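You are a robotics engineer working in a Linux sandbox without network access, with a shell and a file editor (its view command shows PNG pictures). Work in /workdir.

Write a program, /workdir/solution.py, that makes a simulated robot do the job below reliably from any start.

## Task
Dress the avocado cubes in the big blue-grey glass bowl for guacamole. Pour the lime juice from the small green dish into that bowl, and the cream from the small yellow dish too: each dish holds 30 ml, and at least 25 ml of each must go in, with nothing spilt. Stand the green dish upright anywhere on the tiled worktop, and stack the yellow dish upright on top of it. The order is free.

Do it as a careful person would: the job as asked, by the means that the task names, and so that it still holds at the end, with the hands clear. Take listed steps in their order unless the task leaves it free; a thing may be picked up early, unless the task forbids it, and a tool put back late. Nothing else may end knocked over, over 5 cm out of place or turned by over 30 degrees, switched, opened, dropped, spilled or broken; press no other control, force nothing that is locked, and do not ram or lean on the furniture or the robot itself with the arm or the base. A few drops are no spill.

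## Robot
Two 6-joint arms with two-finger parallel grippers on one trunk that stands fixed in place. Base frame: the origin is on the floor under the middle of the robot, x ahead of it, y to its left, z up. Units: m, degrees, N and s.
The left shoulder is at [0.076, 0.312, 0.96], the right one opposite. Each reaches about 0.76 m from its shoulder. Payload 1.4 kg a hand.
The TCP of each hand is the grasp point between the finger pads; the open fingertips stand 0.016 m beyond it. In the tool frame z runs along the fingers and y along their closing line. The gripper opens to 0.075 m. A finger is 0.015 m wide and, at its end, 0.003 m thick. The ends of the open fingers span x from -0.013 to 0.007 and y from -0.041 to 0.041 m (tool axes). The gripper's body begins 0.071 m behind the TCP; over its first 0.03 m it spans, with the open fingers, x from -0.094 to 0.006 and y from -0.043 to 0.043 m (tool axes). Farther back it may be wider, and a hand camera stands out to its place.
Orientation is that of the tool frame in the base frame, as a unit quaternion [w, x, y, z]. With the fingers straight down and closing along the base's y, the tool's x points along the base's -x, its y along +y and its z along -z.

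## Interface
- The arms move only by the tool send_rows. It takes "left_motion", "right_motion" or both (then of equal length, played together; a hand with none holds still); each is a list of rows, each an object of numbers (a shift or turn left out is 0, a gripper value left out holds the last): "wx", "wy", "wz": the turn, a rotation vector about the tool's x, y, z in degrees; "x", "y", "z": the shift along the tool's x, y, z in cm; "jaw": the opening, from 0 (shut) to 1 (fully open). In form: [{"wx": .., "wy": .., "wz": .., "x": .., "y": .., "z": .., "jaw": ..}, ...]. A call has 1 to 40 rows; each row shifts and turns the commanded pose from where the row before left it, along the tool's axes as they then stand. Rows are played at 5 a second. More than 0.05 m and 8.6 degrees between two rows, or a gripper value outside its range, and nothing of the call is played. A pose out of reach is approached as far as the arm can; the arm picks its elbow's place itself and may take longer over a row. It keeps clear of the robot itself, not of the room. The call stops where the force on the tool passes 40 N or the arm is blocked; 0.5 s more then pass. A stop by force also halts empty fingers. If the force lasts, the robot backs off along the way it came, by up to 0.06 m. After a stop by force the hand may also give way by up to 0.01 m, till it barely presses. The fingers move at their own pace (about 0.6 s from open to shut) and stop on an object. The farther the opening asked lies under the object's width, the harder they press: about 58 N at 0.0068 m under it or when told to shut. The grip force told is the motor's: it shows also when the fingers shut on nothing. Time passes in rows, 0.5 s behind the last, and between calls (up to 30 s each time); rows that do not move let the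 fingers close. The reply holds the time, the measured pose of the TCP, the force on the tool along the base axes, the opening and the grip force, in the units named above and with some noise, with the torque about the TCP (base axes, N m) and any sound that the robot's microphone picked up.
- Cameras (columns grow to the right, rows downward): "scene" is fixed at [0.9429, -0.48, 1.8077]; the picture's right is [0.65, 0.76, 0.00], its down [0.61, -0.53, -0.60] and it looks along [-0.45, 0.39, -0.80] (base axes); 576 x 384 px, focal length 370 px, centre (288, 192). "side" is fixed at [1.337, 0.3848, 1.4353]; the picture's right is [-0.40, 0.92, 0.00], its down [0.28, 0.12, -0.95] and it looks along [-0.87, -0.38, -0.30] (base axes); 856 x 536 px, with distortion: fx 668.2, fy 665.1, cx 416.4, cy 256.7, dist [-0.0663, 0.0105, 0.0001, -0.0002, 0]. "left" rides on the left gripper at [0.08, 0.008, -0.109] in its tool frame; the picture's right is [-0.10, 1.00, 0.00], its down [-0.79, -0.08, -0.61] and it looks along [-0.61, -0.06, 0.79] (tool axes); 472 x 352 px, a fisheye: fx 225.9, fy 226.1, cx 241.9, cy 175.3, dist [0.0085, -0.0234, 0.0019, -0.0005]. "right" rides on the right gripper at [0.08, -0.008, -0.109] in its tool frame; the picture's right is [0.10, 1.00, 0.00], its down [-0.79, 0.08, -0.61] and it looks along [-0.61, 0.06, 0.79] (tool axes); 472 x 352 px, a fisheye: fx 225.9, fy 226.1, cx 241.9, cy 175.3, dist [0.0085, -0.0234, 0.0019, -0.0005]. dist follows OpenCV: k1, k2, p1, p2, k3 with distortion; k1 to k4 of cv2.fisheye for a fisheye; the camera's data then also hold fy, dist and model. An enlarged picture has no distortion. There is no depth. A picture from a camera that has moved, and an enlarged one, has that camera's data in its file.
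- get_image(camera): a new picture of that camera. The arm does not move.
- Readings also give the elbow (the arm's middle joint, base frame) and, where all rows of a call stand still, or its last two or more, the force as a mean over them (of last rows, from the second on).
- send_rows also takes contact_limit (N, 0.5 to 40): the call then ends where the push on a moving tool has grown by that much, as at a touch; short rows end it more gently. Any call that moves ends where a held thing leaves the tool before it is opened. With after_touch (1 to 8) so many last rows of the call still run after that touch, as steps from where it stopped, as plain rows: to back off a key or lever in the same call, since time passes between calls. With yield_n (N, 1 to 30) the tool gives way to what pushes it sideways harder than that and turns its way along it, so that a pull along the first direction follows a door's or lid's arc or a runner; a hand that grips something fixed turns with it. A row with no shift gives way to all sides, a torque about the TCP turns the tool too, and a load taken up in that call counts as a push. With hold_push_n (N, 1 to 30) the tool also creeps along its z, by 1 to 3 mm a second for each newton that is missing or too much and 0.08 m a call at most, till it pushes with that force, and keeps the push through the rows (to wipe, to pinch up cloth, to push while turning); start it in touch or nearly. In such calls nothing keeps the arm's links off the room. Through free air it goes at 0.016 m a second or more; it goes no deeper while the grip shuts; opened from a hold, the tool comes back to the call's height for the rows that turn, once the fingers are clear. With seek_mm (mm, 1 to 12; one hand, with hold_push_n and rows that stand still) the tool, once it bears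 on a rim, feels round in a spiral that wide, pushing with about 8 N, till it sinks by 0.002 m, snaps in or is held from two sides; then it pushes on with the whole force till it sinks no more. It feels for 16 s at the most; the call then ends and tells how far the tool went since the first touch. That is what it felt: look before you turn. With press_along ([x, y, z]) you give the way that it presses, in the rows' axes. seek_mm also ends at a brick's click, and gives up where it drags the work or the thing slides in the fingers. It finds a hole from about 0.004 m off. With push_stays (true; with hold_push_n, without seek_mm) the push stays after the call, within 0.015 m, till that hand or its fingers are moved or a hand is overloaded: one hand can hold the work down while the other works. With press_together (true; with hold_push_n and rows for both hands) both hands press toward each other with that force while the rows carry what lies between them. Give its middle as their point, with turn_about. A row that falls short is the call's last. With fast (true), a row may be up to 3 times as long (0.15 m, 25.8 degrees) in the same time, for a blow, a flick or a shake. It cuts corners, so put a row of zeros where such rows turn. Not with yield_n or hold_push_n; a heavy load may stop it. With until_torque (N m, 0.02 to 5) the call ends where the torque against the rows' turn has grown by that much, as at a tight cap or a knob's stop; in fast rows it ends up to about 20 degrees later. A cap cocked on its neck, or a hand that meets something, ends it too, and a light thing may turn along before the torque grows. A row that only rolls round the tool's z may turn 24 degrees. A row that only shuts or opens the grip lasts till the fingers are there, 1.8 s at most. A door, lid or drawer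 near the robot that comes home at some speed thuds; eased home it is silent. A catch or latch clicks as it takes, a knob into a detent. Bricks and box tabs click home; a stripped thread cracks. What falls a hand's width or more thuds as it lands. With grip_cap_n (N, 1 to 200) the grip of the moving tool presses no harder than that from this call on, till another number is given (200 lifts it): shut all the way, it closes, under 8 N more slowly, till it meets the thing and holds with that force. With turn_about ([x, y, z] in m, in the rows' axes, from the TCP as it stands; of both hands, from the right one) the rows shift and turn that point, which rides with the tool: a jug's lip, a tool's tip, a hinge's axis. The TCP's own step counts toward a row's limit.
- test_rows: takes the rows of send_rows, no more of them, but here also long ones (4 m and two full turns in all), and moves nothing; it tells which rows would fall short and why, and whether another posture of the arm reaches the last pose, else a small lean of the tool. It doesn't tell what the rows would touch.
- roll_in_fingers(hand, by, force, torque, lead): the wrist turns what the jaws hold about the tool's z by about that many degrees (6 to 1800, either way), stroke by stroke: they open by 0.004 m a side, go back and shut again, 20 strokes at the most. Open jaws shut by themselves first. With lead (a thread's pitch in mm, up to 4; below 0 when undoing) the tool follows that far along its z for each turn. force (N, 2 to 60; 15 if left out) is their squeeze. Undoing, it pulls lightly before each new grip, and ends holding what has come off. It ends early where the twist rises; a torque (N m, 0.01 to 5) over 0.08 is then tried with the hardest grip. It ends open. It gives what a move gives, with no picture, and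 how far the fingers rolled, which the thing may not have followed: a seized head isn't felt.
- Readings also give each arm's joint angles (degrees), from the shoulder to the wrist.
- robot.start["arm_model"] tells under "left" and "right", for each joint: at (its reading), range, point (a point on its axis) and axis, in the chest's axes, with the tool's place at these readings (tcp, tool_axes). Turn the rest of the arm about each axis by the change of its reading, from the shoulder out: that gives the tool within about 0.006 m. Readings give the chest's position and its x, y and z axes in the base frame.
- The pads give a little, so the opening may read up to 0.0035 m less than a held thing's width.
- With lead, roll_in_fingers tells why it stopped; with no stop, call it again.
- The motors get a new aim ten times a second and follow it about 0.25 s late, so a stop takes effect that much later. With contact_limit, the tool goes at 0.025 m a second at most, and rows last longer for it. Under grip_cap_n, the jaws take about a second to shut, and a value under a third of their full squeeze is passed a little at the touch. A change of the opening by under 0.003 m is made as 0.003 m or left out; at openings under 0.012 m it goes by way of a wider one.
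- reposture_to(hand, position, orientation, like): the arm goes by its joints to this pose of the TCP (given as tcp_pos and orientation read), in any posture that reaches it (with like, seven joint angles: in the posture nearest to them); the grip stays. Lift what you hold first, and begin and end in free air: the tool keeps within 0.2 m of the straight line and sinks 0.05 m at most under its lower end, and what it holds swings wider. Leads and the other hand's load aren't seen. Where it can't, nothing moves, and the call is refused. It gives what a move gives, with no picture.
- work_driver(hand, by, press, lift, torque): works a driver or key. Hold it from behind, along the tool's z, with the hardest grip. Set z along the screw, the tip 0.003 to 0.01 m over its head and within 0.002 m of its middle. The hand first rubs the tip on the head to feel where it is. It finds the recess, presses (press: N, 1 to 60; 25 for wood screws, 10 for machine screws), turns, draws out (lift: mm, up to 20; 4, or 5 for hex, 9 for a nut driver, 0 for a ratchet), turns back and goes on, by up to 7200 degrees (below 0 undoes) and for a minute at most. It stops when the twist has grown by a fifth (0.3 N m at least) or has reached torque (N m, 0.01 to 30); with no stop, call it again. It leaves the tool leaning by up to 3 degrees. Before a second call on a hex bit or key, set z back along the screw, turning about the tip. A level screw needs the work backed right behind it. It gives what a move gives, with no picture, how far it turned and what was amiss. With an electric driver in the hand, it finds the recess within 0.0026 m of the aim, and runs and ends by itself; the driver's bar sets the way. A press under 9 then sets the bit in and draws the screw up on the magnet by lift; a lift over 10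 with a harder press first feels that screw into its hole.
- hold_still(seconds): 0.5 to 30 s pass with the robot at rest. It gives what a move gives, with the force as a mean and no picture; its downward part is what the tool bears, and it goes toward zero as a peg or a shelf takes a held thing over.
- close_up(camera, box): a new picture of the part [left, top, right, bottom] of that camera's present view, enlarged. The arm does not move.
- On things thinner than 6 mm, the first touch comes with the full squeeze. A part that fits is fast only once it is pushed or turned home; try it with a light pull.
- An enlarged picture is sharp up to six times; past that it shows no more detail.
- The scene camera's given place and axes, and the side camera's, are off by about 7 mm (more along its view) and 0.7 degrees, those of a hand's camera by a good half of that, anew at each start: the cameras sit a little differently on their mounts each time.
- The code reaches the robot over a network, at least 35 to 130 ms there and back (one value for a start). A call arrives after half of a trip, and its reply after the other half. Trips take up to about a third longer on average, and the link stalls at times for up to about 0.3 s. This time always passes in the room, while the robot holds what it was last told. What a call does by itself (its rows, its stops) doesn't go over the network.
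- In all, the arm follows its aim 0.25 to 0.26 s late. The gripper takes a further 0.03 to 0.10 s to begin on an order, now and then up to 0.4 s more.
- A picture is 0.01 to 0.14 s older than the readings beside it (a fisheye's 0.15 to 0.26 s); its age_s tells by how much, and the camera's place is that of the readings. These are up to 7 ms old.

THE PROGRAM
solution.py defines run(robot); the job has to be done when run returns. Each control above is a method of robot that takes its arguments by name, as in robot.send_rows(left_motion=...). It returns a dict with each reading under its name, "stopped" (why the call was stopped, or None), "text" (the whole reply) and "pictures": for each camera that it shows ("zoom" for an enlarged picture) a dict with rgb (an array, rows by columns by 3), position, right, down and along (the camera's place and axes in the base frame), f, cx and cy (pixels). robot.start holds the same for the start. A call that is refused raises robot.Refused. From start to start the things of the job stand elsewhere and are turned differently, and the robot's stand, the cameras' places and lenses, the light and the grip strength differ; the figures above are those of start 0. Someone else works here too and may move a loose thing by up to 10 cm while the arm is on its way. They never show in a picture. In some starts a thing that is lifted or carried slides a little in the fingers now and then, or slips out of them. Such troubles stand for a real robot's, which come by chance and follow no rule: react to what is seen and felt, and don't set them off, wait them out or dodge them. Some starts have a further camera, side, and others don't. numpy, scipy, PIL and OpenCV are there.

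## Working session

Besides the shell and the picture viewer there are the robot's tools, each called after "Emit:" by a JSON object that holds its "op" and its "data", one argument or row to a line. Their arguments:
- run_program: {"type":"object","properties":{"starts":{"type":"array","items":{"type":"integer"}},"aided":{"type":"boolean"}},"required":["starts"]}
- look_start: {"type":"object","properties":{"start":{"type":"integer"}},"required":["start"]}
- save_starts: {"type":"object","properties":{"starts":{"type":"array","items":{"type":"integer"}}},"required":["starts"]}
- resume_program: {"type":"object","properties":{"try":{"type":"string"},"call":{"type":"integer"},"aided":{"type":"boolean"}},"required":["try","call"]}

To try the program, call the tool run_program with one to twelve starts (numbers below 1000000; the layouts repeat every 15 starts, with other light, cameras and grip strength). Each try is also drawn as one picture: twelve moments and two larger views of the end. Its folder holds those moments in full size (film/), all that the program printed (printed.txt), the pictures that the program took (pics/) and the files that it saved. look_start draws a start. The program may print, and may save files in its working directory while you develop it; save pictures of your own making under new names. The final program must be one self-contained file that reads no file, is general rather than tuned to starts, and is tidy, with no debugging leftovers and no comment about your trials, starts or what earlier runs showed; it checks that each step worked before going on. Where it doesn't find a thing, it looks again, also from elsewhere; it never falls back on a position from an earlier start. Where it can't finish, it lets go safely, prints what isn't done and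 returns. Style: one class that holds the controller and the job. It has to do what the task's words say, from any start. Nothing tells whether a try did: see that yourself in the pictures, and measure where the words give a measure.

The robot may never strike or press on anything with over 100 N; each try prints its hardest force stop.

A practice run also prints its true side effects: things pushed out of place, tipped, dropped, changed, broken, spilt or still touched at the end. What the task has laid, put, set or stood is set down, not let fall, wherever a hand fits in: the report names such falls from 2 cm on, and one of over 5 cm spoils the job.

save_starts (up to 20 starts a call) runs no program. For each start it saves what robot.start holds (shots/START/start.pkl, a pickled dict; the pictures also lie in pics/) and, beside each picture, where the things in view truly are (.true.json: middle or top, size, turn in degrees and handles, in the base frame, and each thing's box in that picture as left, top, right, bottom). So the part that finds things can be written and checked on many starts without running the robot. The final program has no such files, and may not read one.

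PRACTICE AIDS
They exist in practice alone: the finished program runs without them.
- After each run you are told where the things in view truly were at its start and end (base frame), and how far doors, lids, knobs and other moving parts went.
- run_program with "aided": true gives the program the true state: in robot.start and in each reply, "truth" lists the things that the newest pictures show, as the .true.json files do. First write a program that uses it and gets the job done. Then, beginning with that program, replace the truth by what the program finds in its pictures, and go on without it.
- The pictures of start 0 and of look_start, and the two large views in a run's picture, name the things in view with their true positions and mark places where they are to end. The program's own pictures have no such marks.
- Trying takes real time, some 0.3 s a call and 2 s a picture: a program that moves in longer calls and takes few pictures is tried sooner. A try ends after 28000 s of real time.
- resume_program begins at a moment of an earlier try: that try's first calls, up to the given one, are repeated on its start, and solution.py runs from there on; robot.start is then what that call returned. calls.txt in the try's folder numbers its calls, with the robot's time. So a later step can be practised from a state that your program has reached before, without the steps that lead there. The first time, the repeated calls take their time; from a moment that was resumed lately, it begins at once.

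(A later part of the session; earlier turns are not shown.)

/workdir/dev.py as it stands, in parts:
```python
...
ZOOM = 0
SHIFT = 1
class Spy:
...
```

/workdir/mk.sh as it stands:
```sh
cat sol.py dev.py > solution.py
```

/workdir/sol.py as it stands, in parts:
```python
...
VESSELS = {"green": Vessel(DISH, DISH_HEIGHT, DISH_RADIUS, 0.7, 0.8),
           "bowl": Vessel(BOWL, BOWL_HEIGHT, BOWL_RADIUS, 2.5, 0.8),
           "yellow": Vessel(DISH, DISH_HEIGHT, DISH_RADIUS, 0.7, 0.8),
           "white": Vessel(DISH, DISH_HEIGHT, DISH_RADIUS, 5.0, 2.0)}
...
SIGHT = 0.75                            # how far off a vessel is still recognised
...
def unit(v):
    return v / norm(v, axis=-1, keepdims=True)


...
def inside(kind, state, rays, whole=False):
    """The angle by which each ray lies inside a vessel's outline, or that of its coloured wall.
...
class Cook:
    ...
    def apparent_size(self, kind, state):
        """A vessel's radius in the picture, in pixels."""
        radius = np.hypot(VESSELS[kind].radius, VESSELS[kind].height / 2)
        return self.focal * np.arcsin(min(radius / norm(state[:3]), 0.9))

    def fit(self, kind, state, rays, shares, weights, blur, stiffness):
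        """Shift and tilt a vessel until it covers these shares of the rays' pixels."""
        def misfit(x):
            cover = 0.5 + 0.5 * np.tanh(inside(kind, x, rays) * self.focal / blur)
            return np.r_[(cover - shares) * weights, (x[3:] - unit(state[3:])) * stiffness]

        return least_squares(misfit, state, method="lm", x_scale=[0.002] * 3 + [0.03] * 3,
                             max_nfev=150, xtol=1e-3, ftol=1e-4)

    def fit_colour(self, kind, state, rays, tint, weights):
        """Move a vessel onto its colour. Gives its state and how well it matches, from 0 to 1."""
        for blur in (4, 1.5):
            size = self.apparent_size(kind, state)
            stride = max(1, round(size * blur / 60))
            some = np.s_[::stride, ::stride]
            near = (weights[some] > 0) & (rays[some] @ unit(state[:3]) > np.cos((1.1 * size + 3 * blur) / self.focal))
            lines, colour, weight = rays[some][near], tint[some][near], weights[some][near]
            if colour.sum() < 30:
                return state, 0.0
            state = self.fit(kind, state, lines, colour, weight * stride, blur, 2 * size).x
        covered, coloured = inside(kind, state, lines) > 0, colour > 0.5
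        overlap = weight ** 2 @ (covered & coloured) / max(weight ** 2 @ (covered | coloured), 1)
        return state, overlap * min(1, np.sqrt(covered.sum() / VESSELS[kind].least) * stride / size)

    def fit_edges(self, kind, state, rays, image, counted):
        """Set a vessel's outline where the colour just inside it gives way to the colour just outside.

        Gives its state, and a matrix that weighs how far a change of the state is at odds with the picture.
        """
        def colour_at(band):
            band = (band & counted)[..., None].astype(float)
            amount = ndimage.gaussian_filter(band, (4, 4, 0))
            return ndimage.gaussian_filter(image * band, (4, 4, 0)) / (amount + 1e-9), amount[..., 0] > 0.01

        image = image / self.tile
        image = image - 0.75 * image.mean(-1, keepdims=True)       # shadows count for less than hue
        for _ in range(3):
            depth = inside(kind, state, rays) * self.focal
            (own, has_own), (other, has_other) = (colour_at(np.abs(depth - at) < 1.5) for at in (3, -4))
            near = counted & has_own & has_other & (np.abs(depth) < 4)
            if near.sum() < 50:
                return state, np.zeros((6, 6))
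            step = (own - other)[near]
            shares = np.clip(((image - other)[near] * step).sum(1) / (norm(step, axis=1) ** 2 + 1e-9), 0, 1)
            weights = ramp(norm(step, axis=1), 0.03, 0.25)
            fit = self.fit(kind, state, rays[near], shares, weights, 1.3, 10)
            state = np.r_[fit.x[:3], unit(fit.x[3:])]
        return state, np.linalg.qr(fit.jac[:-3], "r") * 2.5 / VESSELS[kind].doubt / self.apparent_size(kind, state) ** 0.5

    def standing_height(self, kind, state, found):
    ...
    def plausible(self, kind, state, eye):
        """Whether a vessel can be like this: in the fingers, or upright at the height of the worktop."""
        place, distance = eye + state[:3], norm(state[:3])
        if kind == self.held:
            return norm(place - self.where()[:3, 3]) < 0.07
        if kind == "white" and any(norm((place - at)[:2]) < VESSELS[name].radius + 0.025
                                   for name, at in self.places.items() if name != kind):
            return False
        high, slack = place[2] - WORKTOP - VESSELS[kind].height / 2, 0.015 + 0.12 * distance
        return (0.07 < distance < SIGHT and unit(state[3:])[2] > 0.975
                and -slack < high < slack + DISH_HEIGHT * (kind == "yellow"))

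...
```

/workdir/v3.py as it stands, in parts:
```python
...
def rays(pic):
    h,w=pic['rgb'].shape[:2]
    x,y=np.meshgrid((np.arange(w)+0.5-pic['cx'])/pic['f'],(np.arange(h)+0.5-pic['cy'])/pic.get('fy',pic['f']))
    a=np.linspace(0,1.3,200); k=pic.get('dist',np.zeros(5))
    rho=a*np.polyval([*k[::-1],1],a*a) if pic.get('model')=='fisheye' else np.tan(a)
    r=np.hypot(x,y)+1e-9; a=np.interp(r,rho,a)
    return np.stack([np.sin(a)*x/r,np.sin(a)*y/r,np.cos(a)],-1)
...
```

View /workdir/view/a.png

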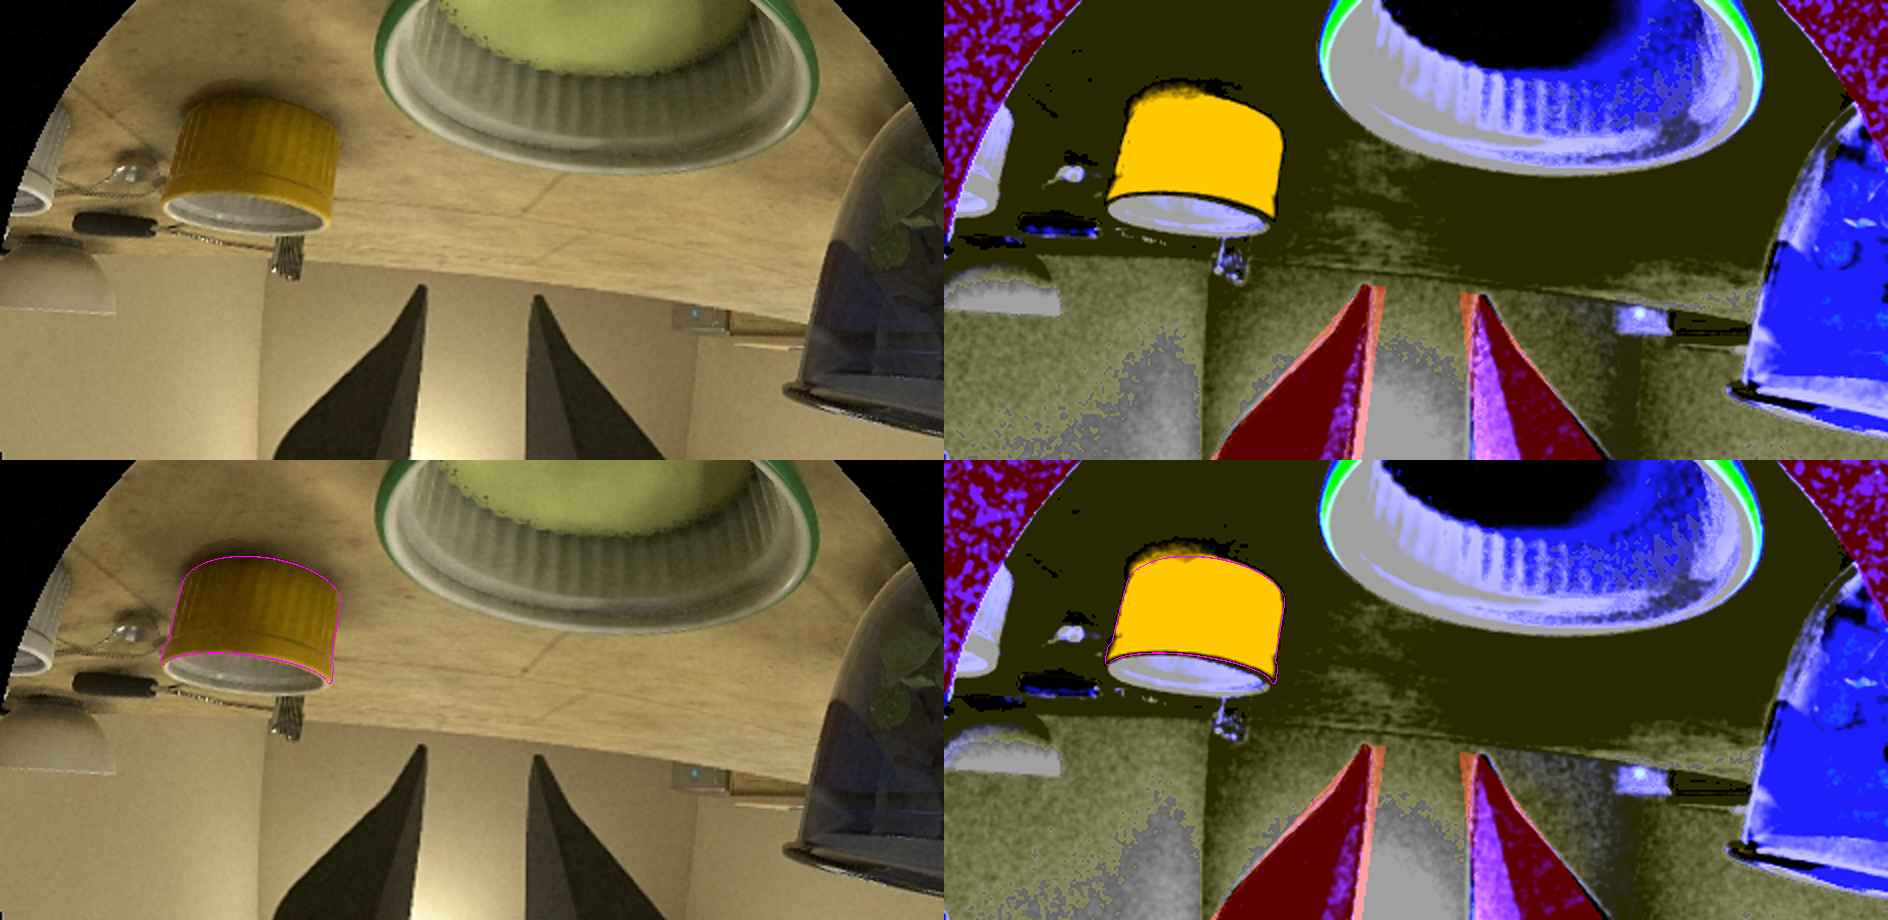

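```bash
cd /workdir && python3 - <<'E'
s=open('sol.py').read()
def rep(a,b):
    global s
    assert s.count(a)==1,a
    s=s.replace(a,b)
rep("""        return (0.07 < distance < SIGHT and""","""        return (VESSELS[kind].radius + 0.025 < distance < SIGHT and""")
open('sol.py','w').write(s)
E
tail -24 runs/017_start72/trace.txt | cut -c1-220
```

```text
#91 t145.4 pour/line n2 at [ 0.57  -0.177  1.098] err [ 0.  2. -5.] w 0.0081 y [0.547, -0.145, 1.082] t1  
#92 t151.8 pour n28 at [ 0.56  -0.115  1.12 ] err [ 2. -1.  5.] w 0.0081 y [0.553, -0.143, 1.088] t109  
#95   LOOK pour/level mis [ 0.2 -0.9 -0.1] [ 0. -0.  2.] HOLD [16.7 38.2 10. ] lean 56.9 roll 3.6 e[-1. -3.  2.]
#96 t165.0 pour n28 at [ 0.572 -0.177  1.096] err [ 2.  2. -7.] w 0.0081 y [0.548, -0.143, 1.079] t1  
   SHIFT green [ 22. -75.   0.]
#97 t169.9 stack/travel n21 at [ 0.594 -0.455  1.028] err [ 3.  3. -8.] w 0.0081 y [0.59, -0.414, 1.011] t2  
#98 t170.8 stack/settle n2 at [ 0.592 -0.456  1.032] err [ 1.  1. -4.] w 0.0081 y [0.589, -0.415, 1.015] t2  
#100   LOOK stack/level g[ 0. -1.  0.] 0.95 mis [0.2 0.5 0.1] [ 3. -0.  0.] HOLD [16.6 38.   9.8] lean 56.2 roll 4.0 e[-2. -2. -1.]
#101 t174.9 stack/travel n7 at [ 0.563 -0.384  1.03 ] err [ 2. -0. -5.] w 0.0081 y [0.562, -0.346, 1.015] t2  
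#102 t175.9 stack/settle n2 at [ 0.561 -0.383  1.033] err [ 0.  1. -3.] w 0.0081 y [0.561, -0.345, 1.018] t3  
#104   LOOK stack/level g[2. 1. 0.] 0.96 b[3. 1. 0.] 0.81 mis [ 0.4 -0.1 -0.2] [ 2. -1.  1.] HOLD [16.8 38.4 10.6] lean 57.0 roll 3.8 e[ 1.  1. -1.]
#105 t179.9 stack/home_in/line n7 at [ 0.591 -0.388  1.014] err [-6.  0.  3.] w 0.0081 y [0.589, -0.349, 0.998] t3  
#106 t180.9 stack/home_in/settle n2 at [ 0.595 -0.388  1.011] err [-1.  0.  0.] w 0.0081 y [0.593, -0.349, 0.995] t3  
#108   LOOK stack/home_in/level g[-0. -1.  0.] 0.95 mis [ 0.8  0.6 -0.8] [ 3. -3. -0.] HOLD [16.8 38.4 10.5] lean 56.8 roll 3.8 e[-1. -1. -3.]
#109 t184.9 stack/set_down/line n7 at [ 0.596 -0.39   1.001] err [2. 1. 6.] w 0.0081 y [0.597, -0.348, 0.986] t5  
#110 t185.7 stack/set_down n1 at [ 0.595 -0.39   0.997] err [1. 1. 3.] w 0.0081 y [0.596, -0.348, 0.982] t4  
#111 t186.4 stack/set_down n1 at [ 0.595 -0.389  0.996] err [1. 1. 2.] w 0.0081 y [0.596, -0.348, 0.982] t4  
#112 t187.2 stack/set_down n1 at [ 0.595 -0.389  0.996] err [1. 1. 2.] w 0.0081 y [0.596, -0.348, 0.982] t4  
#113 t188.4 stack/set_down/line n3 at [ 0.596 -0.389  0.996] err [1. 1. 6.] w 0.0081 y [0.597, -0.348, 0.982] t5  
#114 t189.1 stack/set_down/let_go n1 at [ 0.596 -0.389  0.997] err [0. 1. 0.] w 0.0081  
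#115 t190.9 stack/set_down/let_go/grip n5 at [ 0.596 -0.389  0.996] err [0. 1. 0.] w 0.0329  
#116 t193.0 stack/set_down/rise/line n8 at [ 0.567 -0.384  1.048] err [ 1.  1. -8.] w 0.0329  
#117 t195.7 survey/travel n10 at [ 0.375 -0.301  1.141] err [ 5. -1.  1.] w 0.0329  
#119   LOOK survey/level y[ 5. -4.  0.] 0.96 b[10. -0.  0.] 0.90 g[ 5. -4.  0.] 0.97 w[ 0.668 -0.579  0.933] 0.88 mis [ 0.4 -0.5 -0.4] [-1. -1. -0.] 
```

```bash
cd /workdir && python3 - <<'E'
s=open('sol.py').read()
def rep(a,b):
    global s
    assert s.count(a)==1,a
    s=s.replace(a,b)
rep('''        """Shift and tilt a vessel until it covers these shares of the rays' pixels."""
        def misfit(x):
            cover = 0.5 + 0.5 * np.tanh(inside(kind, x, rays) * self.focal / blur)
            return np.r_[(cover - shares) * weights, (x[3:] - unit(state[3:])) * stiffness]

        return least_squares(misfit, state, method="lm", x_scale=[0.002] * 3 + [0.03] * 3,
                             max_nfev=150, xtol=1e-3, ftol=1e-4)
''','''        """Shift and tilt a vessel until it covers these shares of the rays' pixels.

        Gives its state, and how each pixel's misfit changes with it.
        """
        def misfit(x):
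            cover = 0.5 + 0.5 * np.tanh(inside(kind, x, rays) * self.focal / blur)
            return np.r_[(cover - shares) * weights, (x[3:] - state[3:]) * stiffness]

        best = least_squares(misfit, state, method="lm", x_scale=[0.002] * 3 + [0.03] * 3,
                             max_nfev=150, xtol=1e-3, ftol=1e-4)
        return np.r_[best.x[:3], unit(best.x[3:])], best.jac[:-3]
''')
rep("state = self.fit(kind, state, lines, colour, weight * stride, blur, 2 * size).x","state, _ = self.fit(kind, state, lines, colour, weight * stride, blur, 2 * size)")
rep('''            fit = self.fit(kind, state, rays[near], shares, weights, 1.3, 10)
            state = np.r_[fit.x[:3], unit(fit.x[3:])]
        return state, np.linalg.qr(fit.jac[:-3], "r") * 2.5 / VESSELS[kind].doubt / self.apparent_size(kind, state) ** 0.5
''','''            state, slopes = self.fit(kind, state, rays[near], shares, weights, 1.3, 10)
        doubt = 0.4 * VESSELS[kind].doubt * np.sqrt(self.apparent_size(kind, state))
        return state, np.linalg.qr(slopes, "r") / doubt
''')
rep("and unit(state[3:])[2] > 0.975","and state[5] > 0.975")
open('sol.py','w').write(s)
E
sed -i 's/^SHIFT = 1/SHIFT = 0/' dev.py; sh mk.sh; python3 rp.py 017_start68 2 13 11 23
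```

```text
13 pick y[-8. -2.  0.] a[ 0.3 -0.2] r-7 0.95 | mis [ 0.5  1.7 -0.6] [ 8. -2.  1.]
11 pick y[-9. -1.  0.] a[ 0.1 -0.5] r-8 0.96 | mis [ 0.4  1.9 -0.5] [ 8. -1.  0.]
23 pick g[-6.  0.  0.] a[-2.  -0.7] r-3 0.96 | b[-1.  2.  0.] a[-0.3  0.8] r7 0.90 | y[-9. -5.  0.] a[ 0.4 -0.6] r-5 0.98 | mis [ 0.4  2.5 -0.6] [ 8. -2. -2.]
```

Emit:
{"op": "run_program", "data": {
  "starts": [75,76,77,78,79,80,81,82,83,85,86,89],
  "aided": true
}}

```text
start 75: the program ran to its end; ended at 186 s after 109 calls; force stops 0; side effects: none; picture: runs/018_start75/film.png
truly, at the start (base frame, m): dish of lime juice middle [0.581, -0.25, 0.933], turned -173.0 degrees; blue glass mixing bowl middle [0.543, -0.031, 0.964], turned 90.0 degrees; tiled worktop top [0.88, -0.23, 0.91], turned 90.0 degrees; dish of chopped cilantro middle [0.691, -0.345, 0.933], turned -95.0 degrees; scored avocado cube middle [0.42, 0.396, 0.955], turned 12.0 degrees; scored avocado cube middle [0.421, 0.366, 0.956], turned 12.0 degrees; steel tablespoon middle [0.395, -0.047, 0.918], turned -84.0 degrees; scored avocado cube middle [0.443, 0.401, 0.953], turned 12.0 degrees; part-spooned avocado half middle [0.443, 0.387, 0.954], turned 12.0 degrees; scored avocado cube middle [0.459, 0.448, 0.952], turned -5.0 degrees; scored avocado cube middle [0.442, 0.369, 0.955], turned 12.0 degrees; scored avocado cube middle [0.411, 0.328, 0.954], turned 2.0 degrees; scored avocado cube middle [0.462, 0.47, 0.95], turned -5.0 degrees; scored avocado cube middle [0.407, 0.297, 0.955], turned 2.0 degrees; avocado cube middle [0.493, -0.062, 0.928], turned 97.0 degrees; scored avocado cube middle [0.481, 0.445, 0.952], turned -5.0 degrees
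truly, at the end (base frame, m): dish of lime juice middle [0.582, -0.248, 0.933], turned -176.0 degrees; blue glass mixing bowl middle [0.543, -0.031, 0.964], turned 90.0 degrees; tiled worktop top [0.88, -0.23, 0.91], turned 90.0 degrees; dish of chopped cilantro middle [0.581, -0.247, 0.979], turned -82.0 degrees; scored avocado cube middle [0.42, 0.396, 0.955], turned 12.0 degrees; scored avocado cube middle [0.421, 0.366, 0.956], turned 12.0 degrees; scored avocado cube middle [0.443, 0.401, 0.953], turned 12.0 degrees; part-spooned avocado half middle [0.443, 0.387, 0.954], turned 12.0 degrees; scored avocado cube middle [0.459, 0.448, 0.952], turned -5.0 degrees; scored avocado cube middle [0.442, 0.369, 0.955], turned 12.0 degrees; scored avocado cube middle [0.411, 0.328, 0.954], turned 2.0 degrees; scored avocado cube middle [0.462, 0.47, 0.95], turned -5.0 degrees; scored avocado cube middle [0.407, 0.297, 0.955], turned 2.0 degrees; scored avocado cube middle [0.481, 0.445, 0.952], turned -5.0 degrees; scored avocado cube middle [0.437, 0.328, 0.952], turned 2.0 degrees; small avocado half middle [0.482, 0.459, 0.95], turned -5.0 degrees
Done: both dishes are poured, and the yellow one stands on the green one.

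start 76: the program ran to its end; ended at 180 s after 100 calls; force stops 0; side effects: none; picture: runs/018_start76/film.png
truly, at the start (base frame, m): dish of lime juice middle [0.6, -0.23, 0.933], turned 90.0 degrees; blue glass mixing bowl middle [0.543, -0.031, 0.964], turned 90.0 degrees; tiled worktop top [0.88, -0.23, 0.91], turned 90.0 degrees; dish of chopped cilantro middle [0.601, -0.342, 0.933], turned -87.0 degrees; scored avocado cube middle [0.42, 0.396, 0.955], turned 12.0 degrees; scored avocado cube middle [0.421, 0.366, 0.956], turned 12.0 degrees; scored avocado cube middle [0.443, 0.401, 0.953], turned 12.0 degrees; part-spooned avocado half middle [0.443, 0.387, 0.954], turned 12.0 degrees; steel tablespoon middle [0.395, -0.047, 0.918], turned -84.0 degrees; scored avocado cube middle [0.411, 0.328, 0.954], turned 2.0 degrees; scored avocado cube middle [0.442, 0.369, 0.955], turned 12.0 degrees; scored avocado cube middle [0.459, 0.448, 0.952], turned -5.0 degrees; scored avocado cube middle [0.462, 0.47, 0.95], turned -5.0 degrees; scored avocado cube middle [0.407, 0.297, 0.955], turned 2.0 degrees; scored avocado cube middle [0.437, 0.328, 0.952], turned 2.0 degrees; scored avocado cube middle [0.481, 0.445, 0.952], turned -5.0 degrees
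truly, at the end (base frame, m): dish of lime juice middle [0.548, -0.227, 0.933], turned 96.0 degrees; blue glass mixing bowl middle [0.543, -0.031, 0.964], turned 90.0 degrees; tiled worktop top [0.88, -0.23, 0.91], turned 90.0 degrees; dish of chopped cilantro middle [0.551, -0.228, 0.979], turned -92.0 degrees; scored avocado cube middle [0.42, 0.396, 0.955], turned 12.0 degrees; scored avocado cube middle [0.421, 0.366, 0.956], turned 12.0 degrees; scored avocado cube middle [0.443, 0.401, 0.953], turned 12.0 degrees; part-spooned avocado half middle [0.443, 0.387, 0.954], turned 12.0 degrees; scored avocado cube middle [0.411, 0.328, 0.954], turned 2.0 degrees; scored avocado cube middle [0.442, 0.369, 0.955], turned 12.0 degrees; scored avocado cube middle [0.459, 0.448, 0.952], turned -5.0 degrees; scored avocado cube middle [0.462, 0.47, 0.95], turned -5.0 degrees; scored avocado cube middle [0.407, 0.297, 0.955], turned 2.0 degrees; scored avocado cube middle [0.437, 0.328, 0.952], turned 2.0 degrees; scored avocado cube middle [0.481, 0.445, 0.952], turned -5.0 degrees; small avocado half middle [0.482, 0.459, 0.95], turned -5.0 degrees
Done: both dishes are poured, and the yellow one stands on the green one.

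start 77: the program ran to its end; ended at 228 s after 132 calls; force stops 0; side effects: none; picture: runs/018_start77/film.png
truly, at the start (base frame, m): dish of lime juice middle [0.665, -0.222, 0.933], turned 98.0 degrees; blue glass mixing bowl middle [0.543, -0.031, 0.964], turned 90.0 degrees; tiled worktop top [0.88, -0.23, 0.91], turned 90.0 degrees; dish of chopped cilantro middle [0.633, -0.343, 0.933], turned -98.0 degrees; scored avocado cube middle [0.42, 0.396, 0.955], turned 12.0 degrees; scored avocado cube middle [0.421, 0.366, 0.956], turned 12.0 degrees; scored avocado cube middle [0.443, 0.401, 0.953], turned 12.0 degrees; steel tablespoon middle [0.395, -0.047, 0.918], turned -84.0 degrees; part-spooned avocado half middle [0.443, 0.387, 0.954], turned 12.0 degrees; scored avocado cube middle [0.459, 0.448, 0.952], turned -5.0 degrees; scored avocado cube middle [0.442, 0.369, 0.955], turned 12.0 degrees; scored avocado cube middle [0.411, 0.328, 0.954], turned 2.0 degrees; avocado cube middle [0.53, -0.085, 0.923], turned 87.0 degrees; scored avocado cube middle [0.407, 0.297, 0.955], turned 2.0 degrees; avocado cube middle [0.554, -0.098, 0.935], turned 92.0 degrees; avocado cube middle [0.493, -0.062, 0.928], turned 97.0 degrees
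truly, at the end (base frame, m): dish of lime juice middle [0.597, -0.227, 0.933], turned 113.0 degrees; blue glass mixing bowl middle [0.543, -0.031, 0.964], turned 90.0 degrees; tiled worktop top [0.88, -0.23, 0.91], turned 90.0 degrees; dish of chopped cilantro middle [0.597, -0.228, 0.979], turned -107.0 degrees; scored avocado cube middle [0.42, 0.396, 0.955], turned 12.0 degrees; scored avocado cube middle [0.421, 0.366, 0.956], turned 12.0 degrees; scored avocado cube middle [0.443, 0.401, 0.953], turned 12.0 degrees; part-spooned avocado half middle [0.443, 0.387, 0.954], turned 12.0 degrees; scored avocado cube middle [0.459, 0.448, 0.952], turned -5.0 degrees; scored avocado cube middle [0.442, 0.369, 0.955], turned 12.0 degrees; scored avocado cube middle [0.411, 0.328, 0.954], turned 2.0 degrees; scored avocado cube middle [0.407, 0.297, 0.955], turned 2.0 degrees; scored avocado cube middle [0.481, 0.445, 0.952], turned -5.0 degrees; scored avocado cube middle [0.437, 0.328, 0.952], turned 2.0 degrees; small avocado half middle [0.482, 0.459, 0.95], turned -5.0 degrees; scored avocado cube middle [0.483, 0.471, 0.949], turned -5.0 degrees
Setback: the yellow dish is not in the fingers
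Done: both dishes are poured, and the yellow one stands on the green one.

start 78: the program ran to its end; ended at 175 s after 96 calls; force stops 0; side effects: none; picture: runs/018_start78/film.png
truly, at the start (base frame, m): dish of lime juice middle [0.582, -0.324, 0.933], turned 118.0 degrees; blue glass mixing bowl middle [0.543, -0.131, 0.964], turned 90.0 degrees; tiled worktop top [0.88, -0.33, 0.91], turned 90.0 degrees; dish of chopped cilantro middle [0.655, -0.458, 0.933], turned 0.0 degrees; steel tablespoon middle [0.395, -0.147, 0.918], turned -84.0 degrees; scored avocado cube middle [0.42, 0.296, 0.955], turned 12.0 degrees; scored avocado cube middle [0.421, 0.266, 0.956], turned 12.0 degrees; scored avocado cube middle [0.443, 0.301, 0.953], turned 12.0 degrees; scored avocado cube middle [0.459, 0.348, 0.952], turned -5.0 degrees; scored avocado cube middle [0.462, 0.37, 0.95], turned -5.0 degrees; part-spooned avocado half middle [0.443, 0.287, 0.954], turned 12.0 degrees; scored avocado cube middle [0.442, 0.269, 0.955], turned 12.0 degrees; small avocado half middle [0.482, 0.359, 0.95], turned -5.0 degrees; scored avocado cube middle [0.483, 0.371, 0.949], turned -5.0 degrees; scored avocado cube middle [0.481, 0.345, 0.952], turned -5.0 degrees; scored avocado cube middle [0.411, 0.228, 0.954], turned 2.0 degrees
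truly, at the end (base frame, m): dish of lime juice middle [0.566, -0.354, 0.933], turned 112.0 degrees; blue glass mixing bowl middle [0.543, -0.131, 0.964], turned 90.0 degrees; tiled worktop top [0.88, -0.33, 0.91], turned 90.0 degrees; dish of chopped cilantro middle [0.566, -0.355, 0.979], turned 22.0 degrees; scored avocado cube middle [0.42, 0.296, 0.955], turned 12.0 degrees; scored avocado cube middle [0.421, 0.266, 0.956], turned 12.0 degrees; scored avocado cube middle [0.443, 0.301, 0.953], turned 12.0 degrees; scored avocado cube middle [0.459, 0.348, 0.952], turned -5.0 degrees; scored avocado cube middle [0.462, 0.37, 0.95], turned -5.0 degrees; part-spooned avocado half middle [0.443, 0.287, 0.954], turned 12.0 degrees; scored avocado cube middle [0.442, 0.269, 0.955], turned 12.0 degrees; small avocado half middle [0.482, 0.359, 0.95], turned -5.0 degrees; scored avocado cube middle [0.483, 0.371, 0.949], turned -5.0 degrees; scored avocado cube middle [0.481, 0.345, 0.952], turned -5.0 degrees; scored avocado cube middle [0.411, 0.228, 0.954], turned 2.0 degrees; scored avocado cube middle [0.504, 0.369, 0.951], turned -5.0 degrees
Done: both dishes are poured, and the yellow one stands on the green one.

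start 79: the program ran to its end; ended at 178 s after 102 calls; force stops 0; side effects: none; picture: runs/018_start79/film.png
truly, at the start (base frame, m): dish of lime juice middle [0.6, -0.18, 0.933], turned 90.0 degrees; blue glass mixing bowl middle [0.543, 0.019, 0.964], turned 90.0 degrees; tiled worktop top [0.88, -0.18, 0.91], turned 90.0 degrees; dish of chopped cilantro middle [0.671, -0.295, 0.933], turned -76.0 degrees; scored avocado cube middle [0.42, 0.446, 0.955], turned 12.0 degrees; scored avocado cube middle [0.421, 0.416, 0.956], turned 12.0 degrees; scored avocado cube middle [0.411, 0.378, 0.954], turned 2.0 degrees; scored avocado cube middle [0.407, 0.347, 0.955], turned 2.0 degrees; part-spooned avocado half middle [0.443, 0.437, 0.954], turned 12.0 degrees; scored avocado cube middle [0.443, 0.451, 0.953], turned 12.0 degrees; scored avocado cube middle [0.442, 0.419, 0.955], turned 12.0 degrees; part-spooned avocado half middle [0.433, 0.363, 0.953], turned 2.0 degrees; scored avocado cube middle [0.437, 0.378, 0.952], turned 2.0 degrees; scored avocado cube middle [0.431, 0.347, 0.954], turned 2.0 degrees; scored avocado cube middle [0.459, 0.498, 0.952], turned -5.0 degrees; scored avocado cube middle [0.462, 0.52, 0.95], turned -5.0 degrees
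truly, at the end (base frame, m): dish of lime juice middle [0.568, -0.204, 0.933], turned 100.0 degrees; blue glass mixing bowl middle [0.543, 0.019, 0.964], turned 90.0 degrees; tiled worktop top [0.88, -0.18, 0.91], turned 90.0 degrees; dish of chopped cilantro middle [0.566, -0.206, 0.979], turned -52.0 degrees; scored avocado cube middle [0.42, 0.446, 0.955], turned 12.0 degrees; scored avocado cube middle [0.421, 0.416, 0.956], turned 12.0 degrees; scored avocado cube middle [0.411, 0.378, 0.954], turned 2.0 degrees; scored avocado cube middle [0.407, 0.347, 0.955], turned 2.0 degrees; part-spooned avocado half middle [0.443, 0.437, 0.954], turned 12.0 degrees; scored avocado cube middle [0.443, 0.451, 0.953], turned 12.0 degrees; scored avocado cube middle [0.442, 0.419, 0.955], turned 12.0 degrees; part-spooned avocado half middle [0.433, 0.363, 0.953], turned 2.0 degrees; scored avocado cube middle [0.437, 0.378, 0.952], turned 2.0 degrees; scored avocado cube middle [0.431, 0.347, 0.954], turned 2.0 degrees; scored avocado cube middle [0.459, 0.498, 0.952], turned -5.0 degrees; scored avocado cube middle [0.462, 0.52, 0.95], turned -5.0 degrees
Done: both dishes are poured, and the yellow one stands on the green one.

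start 80: the program ran to its end; ended at 176 s after 99 calls; force stops 0; side effects: none; picture: runs/018_start80/film.png
truly, at the start (base frame, m): dish of lime juice middle [0.6, -0.23, 0.933], turned 90.0 degrees; blue glass mixing bowl middle [0.543, -0.031, 0.964], turned 90.0 degrees; tiled worktop top [0.88, -0.23, 0.91], turned 90.0 degrees; dish of chopped cilantro middle [0.726, -0.286, 0.933], turned 114.0 degrees; scored avocado cube middle [0.42, 0.396, 0.955], turned 12.0 degrees; scored avocado cube middle [0.421, 0.366, 0.956], turned 12.0 degrees; scored avocado cube middle [0.443, 0.401, 0.953], turned 12.0 degrees; part-spooned avocado half middle [0.443, 0.387, 0.954], turned 12.0 degrees; scored avocado cube middle [0.411, 0.328, 0.954], turned 2.0 degrees; scored avocado cube middle [0.442, 0.369, 0.955], turned 12.0 degrees; scored avocado cube middle [0.459, 0.448, 0.952], turned -5.0 degrees; scored avocado cube middle [0.462, 0.47, 0.95], turned -5.0 degrees; scored avocado cube middle [0.407, 0.297, 0.955], turned 2.0 degrees; steel tablespoon middle [0.395, -0.047, 0.918], turned -84.0 degrees; scored avocado cube middle [0.437, 0.328, 0.952], turned 2.0 degrees; part-spooned avocado half middle [0.433, 0.313, 0.953], turned 2.0 degrees
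truly, at the end (base frame, m): dish of lime juice middle [0.586, -0.25, 0.933], turned 89.0 degrees; blue glass mixing bowl middle [0.543, -0.031, 0.964], turned 90.0 degrees; tiled worktop top [0.88, -0.23, 0.91], turned 90.0 degrees; dish of chopped cilantro middle [0.588, -0.25, 0.979], turned 107.0 degrees; scored avocado cube middle [0.42, 0.396, 0.955], turned 12.0 degrees; scored avocado cube middle [0.421, 0.366, 0.956], turned 12.0 degrees; scored avocado cube middle [0.443, 0.401, 0.953], turned 12.0 degrees; part-spooned avocado half middle [0.443, 0.387, 0.954], turned 12.0 degrees; scored avocado cube middle [0.411, 0.328, 0.954], turned 2.0 degrees; scored avocado cube middle [0.442, 0.369, 0.955], turned 12.0 degrees; scored avocado cube middle [0.459, 0.448, 0.952], turned -5.0 degrees; scored avocado cube middle [0.462, 0.47, 0.95], turned -5.0 degrees; scored avocado cube middle [0.407, 0.297, 0.955], turned 2.0 degrees; scored avocado cube middle [0.437, 0.328, 0.952], turned 2.0 degrees; part-spooned avocado half middle [0.433, 0.313, 0.953], turned 2.0 degrees; scored avocado cube middle [0.481, 0.445, 0.952], turned -5.0 degrees
Done: both dishes are poured, and the yellow one stands on the green one.

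start 81: the program ran to its end; ended at 176 s after 97 calls; force stops 0; side effects: none; picture: runs/018_start81/film.png
truly, at the start (base frame, m): dish of lime juice middle [0.6, -0.33, 0.933], turned 90.0 degrees; blue glass mixing bowl middle [0.543, -0.131, 0.964], turned 90.0 degrees; tiled worktop top [0.88, -0.33, 0.91], turned 90.0 degrees; dish of chopped cilantro middle [0.736, -0.353, 0.933], turned -40.0 degrees; steel tablespoon middle [0.395, -0.147, 0.918], turned -84.0 degrees; scored avocado cube middle [0.42, 0.296, 0.955], turned 12.0 degrees; scored avocado cube middle [0.421, 0.266, 0.956], turned 12.0 degrees; scored avocado cube middle [0.443, 0.301, 0.953], turned 12.0 degrees; scored avocado cube middle [0.459, 0.348, 0.952], turned -5.0 degrees; scored avocado cube middle [0.462, 0.37, 0.95], turned -5.0 degrees; part-spooned avocado half middle [0.443, 0.287, 0.954], turned 12.0 degrees; scored avocado cube middle [0.442, 0.269, 0.955], turned 12.0 degrees; small avocado half middle [0.482, 0.359, 0.95], turned -5.0 degrees; scored avocado cube middle [0.483, 0.371, 0.949], turned -5.0 degrees; scored avocado cube middle [0.481, 0.345, 0.952], turned -5.0 degrees; scored avocado cube middle [0.411, 0.228, 0.954], turned 2.0 degrees
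truly, at the end (base frame, m): dish of lime juice middle [0.56, -0.4, 0.933], turned 87.0 degrees; blue glass mixing bowl middle [0.543, -0.131, 0.964], turned 90.0 degrees; tiled worktop top [0.88, -0.33, 0.91], turned 90.0 degrees; dish of chopped cilantro middle [0.562, -0.399, 0.979], turned -33.0 degrees; scored avocado cube middle [0.42, 0.296, 0.955], turned 12.0 degrees; scored avocado cube middle [0.421, 0.266, 0.956], turned 12.0 degrees; scored avocado cube middle [0.443, 0.301, 0.953], turned 12.0 degrees; scored avocado cube middle [0.459, 0.348, 0.952], turned -5.0 degrees; scored avocado cube middle [0.462, 0.37, 0.95], turned -5.0 degrees; part-spooned avocado half middle [0.443, 0.287, 0.954], turned 12.0 degrees; scored avocado cube middle [0.442, 0.269, 0.955], turned 12.0 degrees; small avocado half middle [0.482, 0.359, 0.95], turned -5.0 degrees; scored avocado cube middle [0.483, 0.371, 0.949], turned -5.0 degrees; scored avocado cube middle [0.481, 0.345, 0.952], turned -5.0 degrees; scored avocado cube middle [0.411, 0.228, 0.954], turned 2.0 degrees; scored avocado cube middle [0.504, 0.369, 0.951], turned -5.0 degrees
Done: both dishes are poured, and the yellow one stands on the green one.

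start 82: the program ran to its end; ended at 182 s after 98 calls; force stops 0; side effects: none; picture: runs/018_start82/film.png
truly, at the start (base frame, m): dish of lime juice middle [0.586, -0.392, 0.933], turned -92.0 degrees; blue glass mixing bowl middle [0.543, -0.131, 0.964], turned 90.0 degrees; tiled worktop top [0.88, -0.33, 0.91], turned 90.0 degrees; dish of chopped cilantro middle [0.729, -0.376, 0.933], turned -34.0 degrees; steel tablespoon middle [0.395, -0.147, 0.918], turned -84.0 degrees; scored avocado cube middle [0.42, 0.296, 0.955], turned 12.0 degrees; scored avocado cube middle [0.421, 0.266, 0.956], turned 12.0 degrees; scored avocado cube middle [0.443, 0.301, 0.953], turned 12.0 degrees; scored avocado cube middle [0.459, 0.348, 0.952], turned -5.0 degrees; scored avocado cube middle [0.462, 0.37, 0.95], turned -5.0 degrees; part-spooned avocado half middle [0.443, 0.287, 0.954], turned 12.0 degrees; scored avocado cube middle [0.442, 0.269, 0.955], turned 12.0 degrees; small avocado half middle [0.482, 0.359, 0.95], turned -5.0 degrees; scored avocado cube middle [0.483, 0.371, 0.949], turned -5.0 degrees; scored avocado cube middle [0.481, 0.345, 0.952], turned -5.0 degrees; scored avocado cube middle [0.411, 0.228, 0.954], turned 2.0 degrees
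truly, at the end (base frame, m): dish of lime juice middle [0.595, -0.456, 0.933], turned -94.0 degrees; blue glass mixing bowl middle [0.543, -0.131, 0.964], turned 90.0 degrees; tiled worktop top [0.88, -0.33, 0.91], turned 90.0 degrees; dish of chopped cilantro middle [0.596, -0.455, 0.979], turned -13.0 degrees; scored avocado cube middle [0.42, 0.296, 0.955], turned 12.0 degrees; scored avocado cube middle [0.421, 0.266, 0.956], turned 12.0 degrees; scored avocado cube middle [0.443, 0.301, 0.953], turned 12.0 degrees; scored avocado cube middle [0.459, 0.348, 0.952], turned -5.0 degrees; scored avocado cube middle [0.462, 0.37, 0.95], turned -5.0 degrees; part-spooned avocado half middle [0.443, 0.287, 0.954], turned 12.0 degrees; scored avocado cube middle [0.442, 0.269, 0.955], turned 12.0 degrees; small avocado half middle [0.482, 0.359, 0.95], turned -5.0 degrees; scored avocado cube middle [0.483, 0.371, 0.949], turned -5.0 degrees; scored avocado cube middle [0.481, 0.345, 0.952], turned -5.0 degrees; scored avocado cube middle [0.411, 0.228, 0.954], turned 2.0 degrees; scored avocado cube middle [0.504, 0.369, 0.951], turned -5.0 degrees
Done: both dishes are poured, and the yellow one stands on the green one.

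start 83: the program ran to its end; ended at 188 s after 106 calls; force stops 0; side effects: none; picture: runs/018_start83/film.png
truly, at the start (base frame, m): dish of lime juice middle [0.59, -0.212, 0.933], turned 176.0 degrees; blue glass mixing bowl middle [0.543, -0.031, 0.964], turned 90.0 degrees; tiled worktop top [0.88, -0.23, 0.91], turned 90.0 degrees; dish of chopped cilantro middle [0.728, -0.33, 0.933], turned 162.0 degrees; scored avocado cube middle [0.42, 0.396, 0.955], turned 12.0 degrees; scored avocado cube middle [0.421, 0.366, 0.956], turned 12.0 degrees; scored avocado cube middle [0.443, 0.401, 0.953], turned 12.0 degrees; part-spooned avocado half middle [0.443, 0.387, 0.954], turned 12.0 degrees; scored avocado cube middle [0.411, 0.328, 0.954], turned 2.0 degrees; scored avocado cube middle [0.442, 0.369, 0.955], turned 12.0 degrees; steel tablespoon middle [0.395, -0.047, 0.918], turned -84.0 degrees; scored avocado cube middle [0.459, 0.448, 0.952], turned -5.0 degrees; scored avocado cube middle [0.462, 0.47, 0.95], turned -5.0 degrees; scored avocado cube middle [0.407, 0.297, 0.955], turned 2.0 degrees; avocado cube middle [0.53, -0.085, 0.923], turned 87.0 degrees; scored avocado cube middle [0.437, 0.328, 0.952], turned 2.0 degrees
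truly, at the end (base frame, m): dish of lime juice middle [0.603, -0.25, 0.933], turned 170.0 degrees; blue glass mixing bowl middle [0.543, -0.031, 0.964], turned 90.0 degrees; tiled worktop top [0.88, -0.23, 0.91], turned 90.0 degrees; dish of chopped cilantro middle [0.604, -0.248, 0.979], turned 166.0 degrees; scored avocado cube middle [0.42, 0.396, 0.955], turned 12.0 degrees; scored avocado cube middle [0.421, 0.366, 0.956], turned 12.0 degrees; scored avocado cube middle [0.443, 0.401, 0.953], turned 12.0 degrees; part-spooned avocado half middle [0.443, 0.387, 0.954], turned 12.0 degrees; scored avocado cube middle [0.411, 0.328, 0.954], turned 2.0 degrees; scored avocado cube middle [0.442, 0.369, 0.955], turned 12.0 degrees; scored avocado cube middle [0.459, 0.448, 0.952], turned -5.0 degrees; scored avocado cube middle [0.462, 0.47, 0.95], turned -5.0 degrees; scored avocado cube middle [0.407, 0.297, 0.955], turned 2.0 degrees; scored avocado cube middle [0.437, 0.328, 0.952], turned 2.0 degrees; scored avocado cube middle [0.481, 0.445, 0.952], turned -5.0 degrees; part-spooned avocado half middle [0.433, 0.313, 0.953], turned 2.0 degrees
Done: both dishes are poured, and the yellow one stands on the green one.

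start 85: the program ran to its end; ended at 181 s after 105 calls; force stops 0; side effects: none; picture: runs/018_start85/film.png
truly, at the start (base frame, m): dish of lime juice middle [0.6, -0.23, 0.933], turned 90.0 degrees; blue glass mixing bowl middle [0.543, -0.031, 0.964], turned 90.0 degrees; tiled worktop top [0.88, -0.23, 0.91], turned 90.0 degrees; dish of chopped cilantro middle [0.671, -0.345, 0.933], turned 17.0 degrees; scored avocado cube middle [0.42, 0.396, 0.955], turned 12.0 degrees; scored avocado cube middle [0.421, 0.366, 0.956], turned 12.0 degrees; scored avocado cube middle [0.443, 0.401, 0.953], turned 12.0 degrees; steel tablespoon middle [0.395, -0.047, 0.918], turned -84.0 degrees; part-spooned avocado half middle [0.443, 0.387, 0.954], turned 12.0 degrees; scored avocado cube middle [0.459, 0.448, 0.952], turned -5.0 degrees; scored avocado cube middle [0.442, 0.369, 0.955], turned 12.0 degrees; scored avocado cube middle [0.411, 0.328, 0.954], turned 2.0 degrees; scored avocado cube middle [0.462, 0.47, 0.95], turned -5.0 degrees; scored avocado cube middle [0.407, 0.297, 0.955], turned 2.0 degrees; avocado cube middle [0.493, -0.062, 0.928], turned 97.0 degrees; scored avocado cube middle [0.481, 0.445, 0.952], turned -5.0 degrees
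truly, at the end (base frame, m): dish of lime juice middle [0.559, -0.24, 0.933], turned 88.0 degrees; blue glass mixing bowl middle [0.543, -0.031, 0.964], turned 90.0 degrees; tiled worktop top [0.88, -0.23, 0.91], turned 90.0 degrees; dish of chopped cilantro middle [0.563, -0.241, 0.979], turned 21.0 degrees; scored avocado cube middle [0.42, 0.396, 0.955], turned 12.0 degrees; scored avocado cube middle [0.421, 0.366, 0.956], turned 12.0 degrees; scored avocado cube middle [0.443, 0.401, 0.953], turned 12.0 degrees; part-spooned avocado half middle [0.443, 0.387, 0.954], turned 12.0 degrees; scored avocado cube middle [0.459, 0.448, 0.952], turned -5.0 degrees; scored avocado cube middle [0.442, 0.369, 0.955], turned 12.0 degrees; scored avocado cube middle [0.411, 0.328, 0.954], turned 2.0 degrees; scored avocado cube middle [0.462, 0.47, 0.95], turned -5.0 degrees; scored avocado cube middle [0.407, 0.297, 0.955], turned 2.0 degrees; scored avocado cube middle [0.481, 0.445, 0.952], turned -5.0 degrees; small avocado half middle [0.482, 0.459, 0.95], turned -5.0 degrees; scored avocado cube middle [0.437, 0.328, 0.952], turned 2.0 degrees
Done: both dishes are poured, and the yellow one stands on the green one.

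start 86: the program ran to its end; ended at 170 s after 95 calls; force stops 0; side effects: none; picture: runs/018_start86/film.png
truly, at the start (base frame, m): dish of lime juice middle [0.6, -0.23, 0.933], turned 90.0 degrees; blue glass mixing bowl middle [0.543, -0.031, 0.964], turned 90.0 degrees; tiled worktop top [0.88, -0.23, 0.91], turned 90.0 degrees; dish of chopped cilantro middle [0.661, -0.338, 0.933], turned -176.0 degrees; scored avocado cube middle [0.42, 0.396, 0.955], turned 12.0 degrees; scored avocado cube middle [0.421, 0.366, 0.956], turned 12.0 degrees; scored avocado cube middle [0.443, 0.401, 0.953], turned 12.0 degrees; part-spooned avocado half middle [0.443, 0.387, 0.954], turned 12.0 degrees; scored avocado cube middle [0.411, 0.328, 0.954], turned 2.0 degrees; scored avocado cube middle [0.442, 0.369, 0.955], turned 12.0 degrees; scored avocado cube middle [0.459, 0.448, 0.952], turned -5.0 degrees; steel tablespoon middle [0.395, -0.047, 0.918], turned -84.0 degrees; scored avocado cube middle [0.407, 0.297, 0.955], turned 2.0 degrees; scored avocado cube middle [0.437, 0.328, 0.952], turned 2.0 degrees; avocado cube middle [0.53, -0.085, 0.923], turned 87.0 degrees; part-spooned avocado half middle [0.433, 0.313, 0.953], turned 2.0 degrees
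truly, at the end (base frame, m): dish of lime juice middle [0.554, -0.243, 0.933], turned 85.0 degrees; blue glass mixing bowl middle [0.543, -0.031, 0.964], turned 90.0 degrees; tiled worktop top [0.88, -0.23, 0.91], turned 90.0 degrees; dish of chopped cilantro middle [0.559, -0.244, 0.979], turned -176.0 degrees; scored avocado cube middle [0.42, 0.396, 0.955], turned 12.0 degrees; scored avocado cube middle [0.421, 0.366, 0.956], turned 12.0 degrees; scored avocado cube middle [0.443, 0.401, 0.953], turned 12.0 degrees; part-spooned avocado half middle [0.443, 0.387, 0.954], turned 12.0 degrees; scored avocado cube middle [0.411, 0.328, 0.954], turned 2.0 degrees; scored avocado cube middle [0.442, 0.369, 0.955], turned 12.0 degrees; scored avocado cube middle [0.459, 0.448, 0.952], turned -5.0 degrees; scored avocado cube middle [0.407, 0.297, 0.955], turned 2.0 degrees; scored avocado cube middle [0.437, 0.328, 0.952], turned 2.0 degrees; part-spooned avocado half middle [0.433, 0.313, 0.953], turned 2.0 degrees; small avocado half middle [0.482, 0.459, 0.95], turned -5.0 degrees; scored avocado cube middle [0.483, 0.471, 0.949], turned -5.0 degrees
Done: both dishes are poured, and the yellow one stands on the green one.

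start 89: the program ran to its end; ended at 184 s after 97 calls; force stops 0; side effects: none; picture: runs/018_start89/film.png
truly, at the start (base frame, m): dish of lime juice middle [0.6, -0.23, 0.933], turned 90.0 degrees; blue glass mixing bowl middle [0.543, -0.031, 0.964], turned 90.0 degrees; tiled worktop top [0.88, -0.23, 0.91], turned 90.0 degrees; dish of chopped cilantro middle [0.581, -0.351, 0.933], turned 172.0 degrees; scored avocado cube middle [0.42, 0.396, 0.955], turned 12.0 degrees; scored avocado cube middle [0.421, 0.366, 0.956], turned 12.0 degrees; scored avocado cube middle [0.443, 0.401, 0.953], turned 12.0 degrees; part-spooned avocado half middle [0.443, 0.387, 0.954], turned 12.0 degrees; scored avocado cube middle [0.411, 0.328, 0.954], turned 2.0 degrees; scored avocado cube middle [0.442, 0.369, 0.955], turned 12.0 degrees; steel tablespoon middle [0.395, -0.047, 0.918], turned -84.0 degrees; scored avocado cube middle [0.459, 0.448, 0.952], turned -5.0 degrees; scored avocado cube middle [0.462, 0.47, 0.95], turned -5.0 degrees; scored avocado cube middle [0.407, 0.297, 0.955], turned 2.0 degrees; scored avocado cube middle [0.437, 0.328, 0.952], turned 2.0 degrees; scored avocado cube middle [0.481, 0.445, 0.952], turned -5.0 degrees
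truly, at the end (base frame, m): dish of lime juice middle [0.612, -0.223, 0.933], turned 104.0 degrees; blue glass mixing bowl middle [0.543, -0.031, 0.964], turned 90.0 degrees; tiled worktop top [0.88, -0.23, 0.91], turned 90.0 degrees; dish of chopped cilantro middle [0.616, -0.225, 0.979], turned 169.0 degrees; scored avocado cube middle [0.42, 0.396, 0.955], turned 12.0 degrees; scored avocado cube middle [0.421, 0.366, 0.956], turned 12.0 degrees; scored avocado cube middle [0.443, 0.401, 0.953], turned 12.0 degrees; part-spooned avocado half middle [0.443, 0.387, 0.954], turned 12.0 degrees; scored avocado cube middle [0.411, 0.328, 0.954], turned 2.0 degrees; scored avocado cube middle [0.442, 0.369, 0.955], turned 12.0 degrees; scored avocado cube middle [0.459, 0.448, 0.952], turned -5.0 degrees; scored avocado cube middle [0.462, 0.47, 0.95], turned -5.0 degrees; scored avocado cube middle [0.407, 0.297, 0.955], turned 2.0 degrees; scored avocado cube middle [0.437, 0.328, 0.952], turned 2.0 degrees; scored avocado cube middle [0.481, 0.445, 0.952], turned -5.0 degrees; small avocado half middle [0.482, 0.459, 0.95], turned -5.0 degrees
Done: both dishes are poured, and the yellow one stands on the green one.
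```

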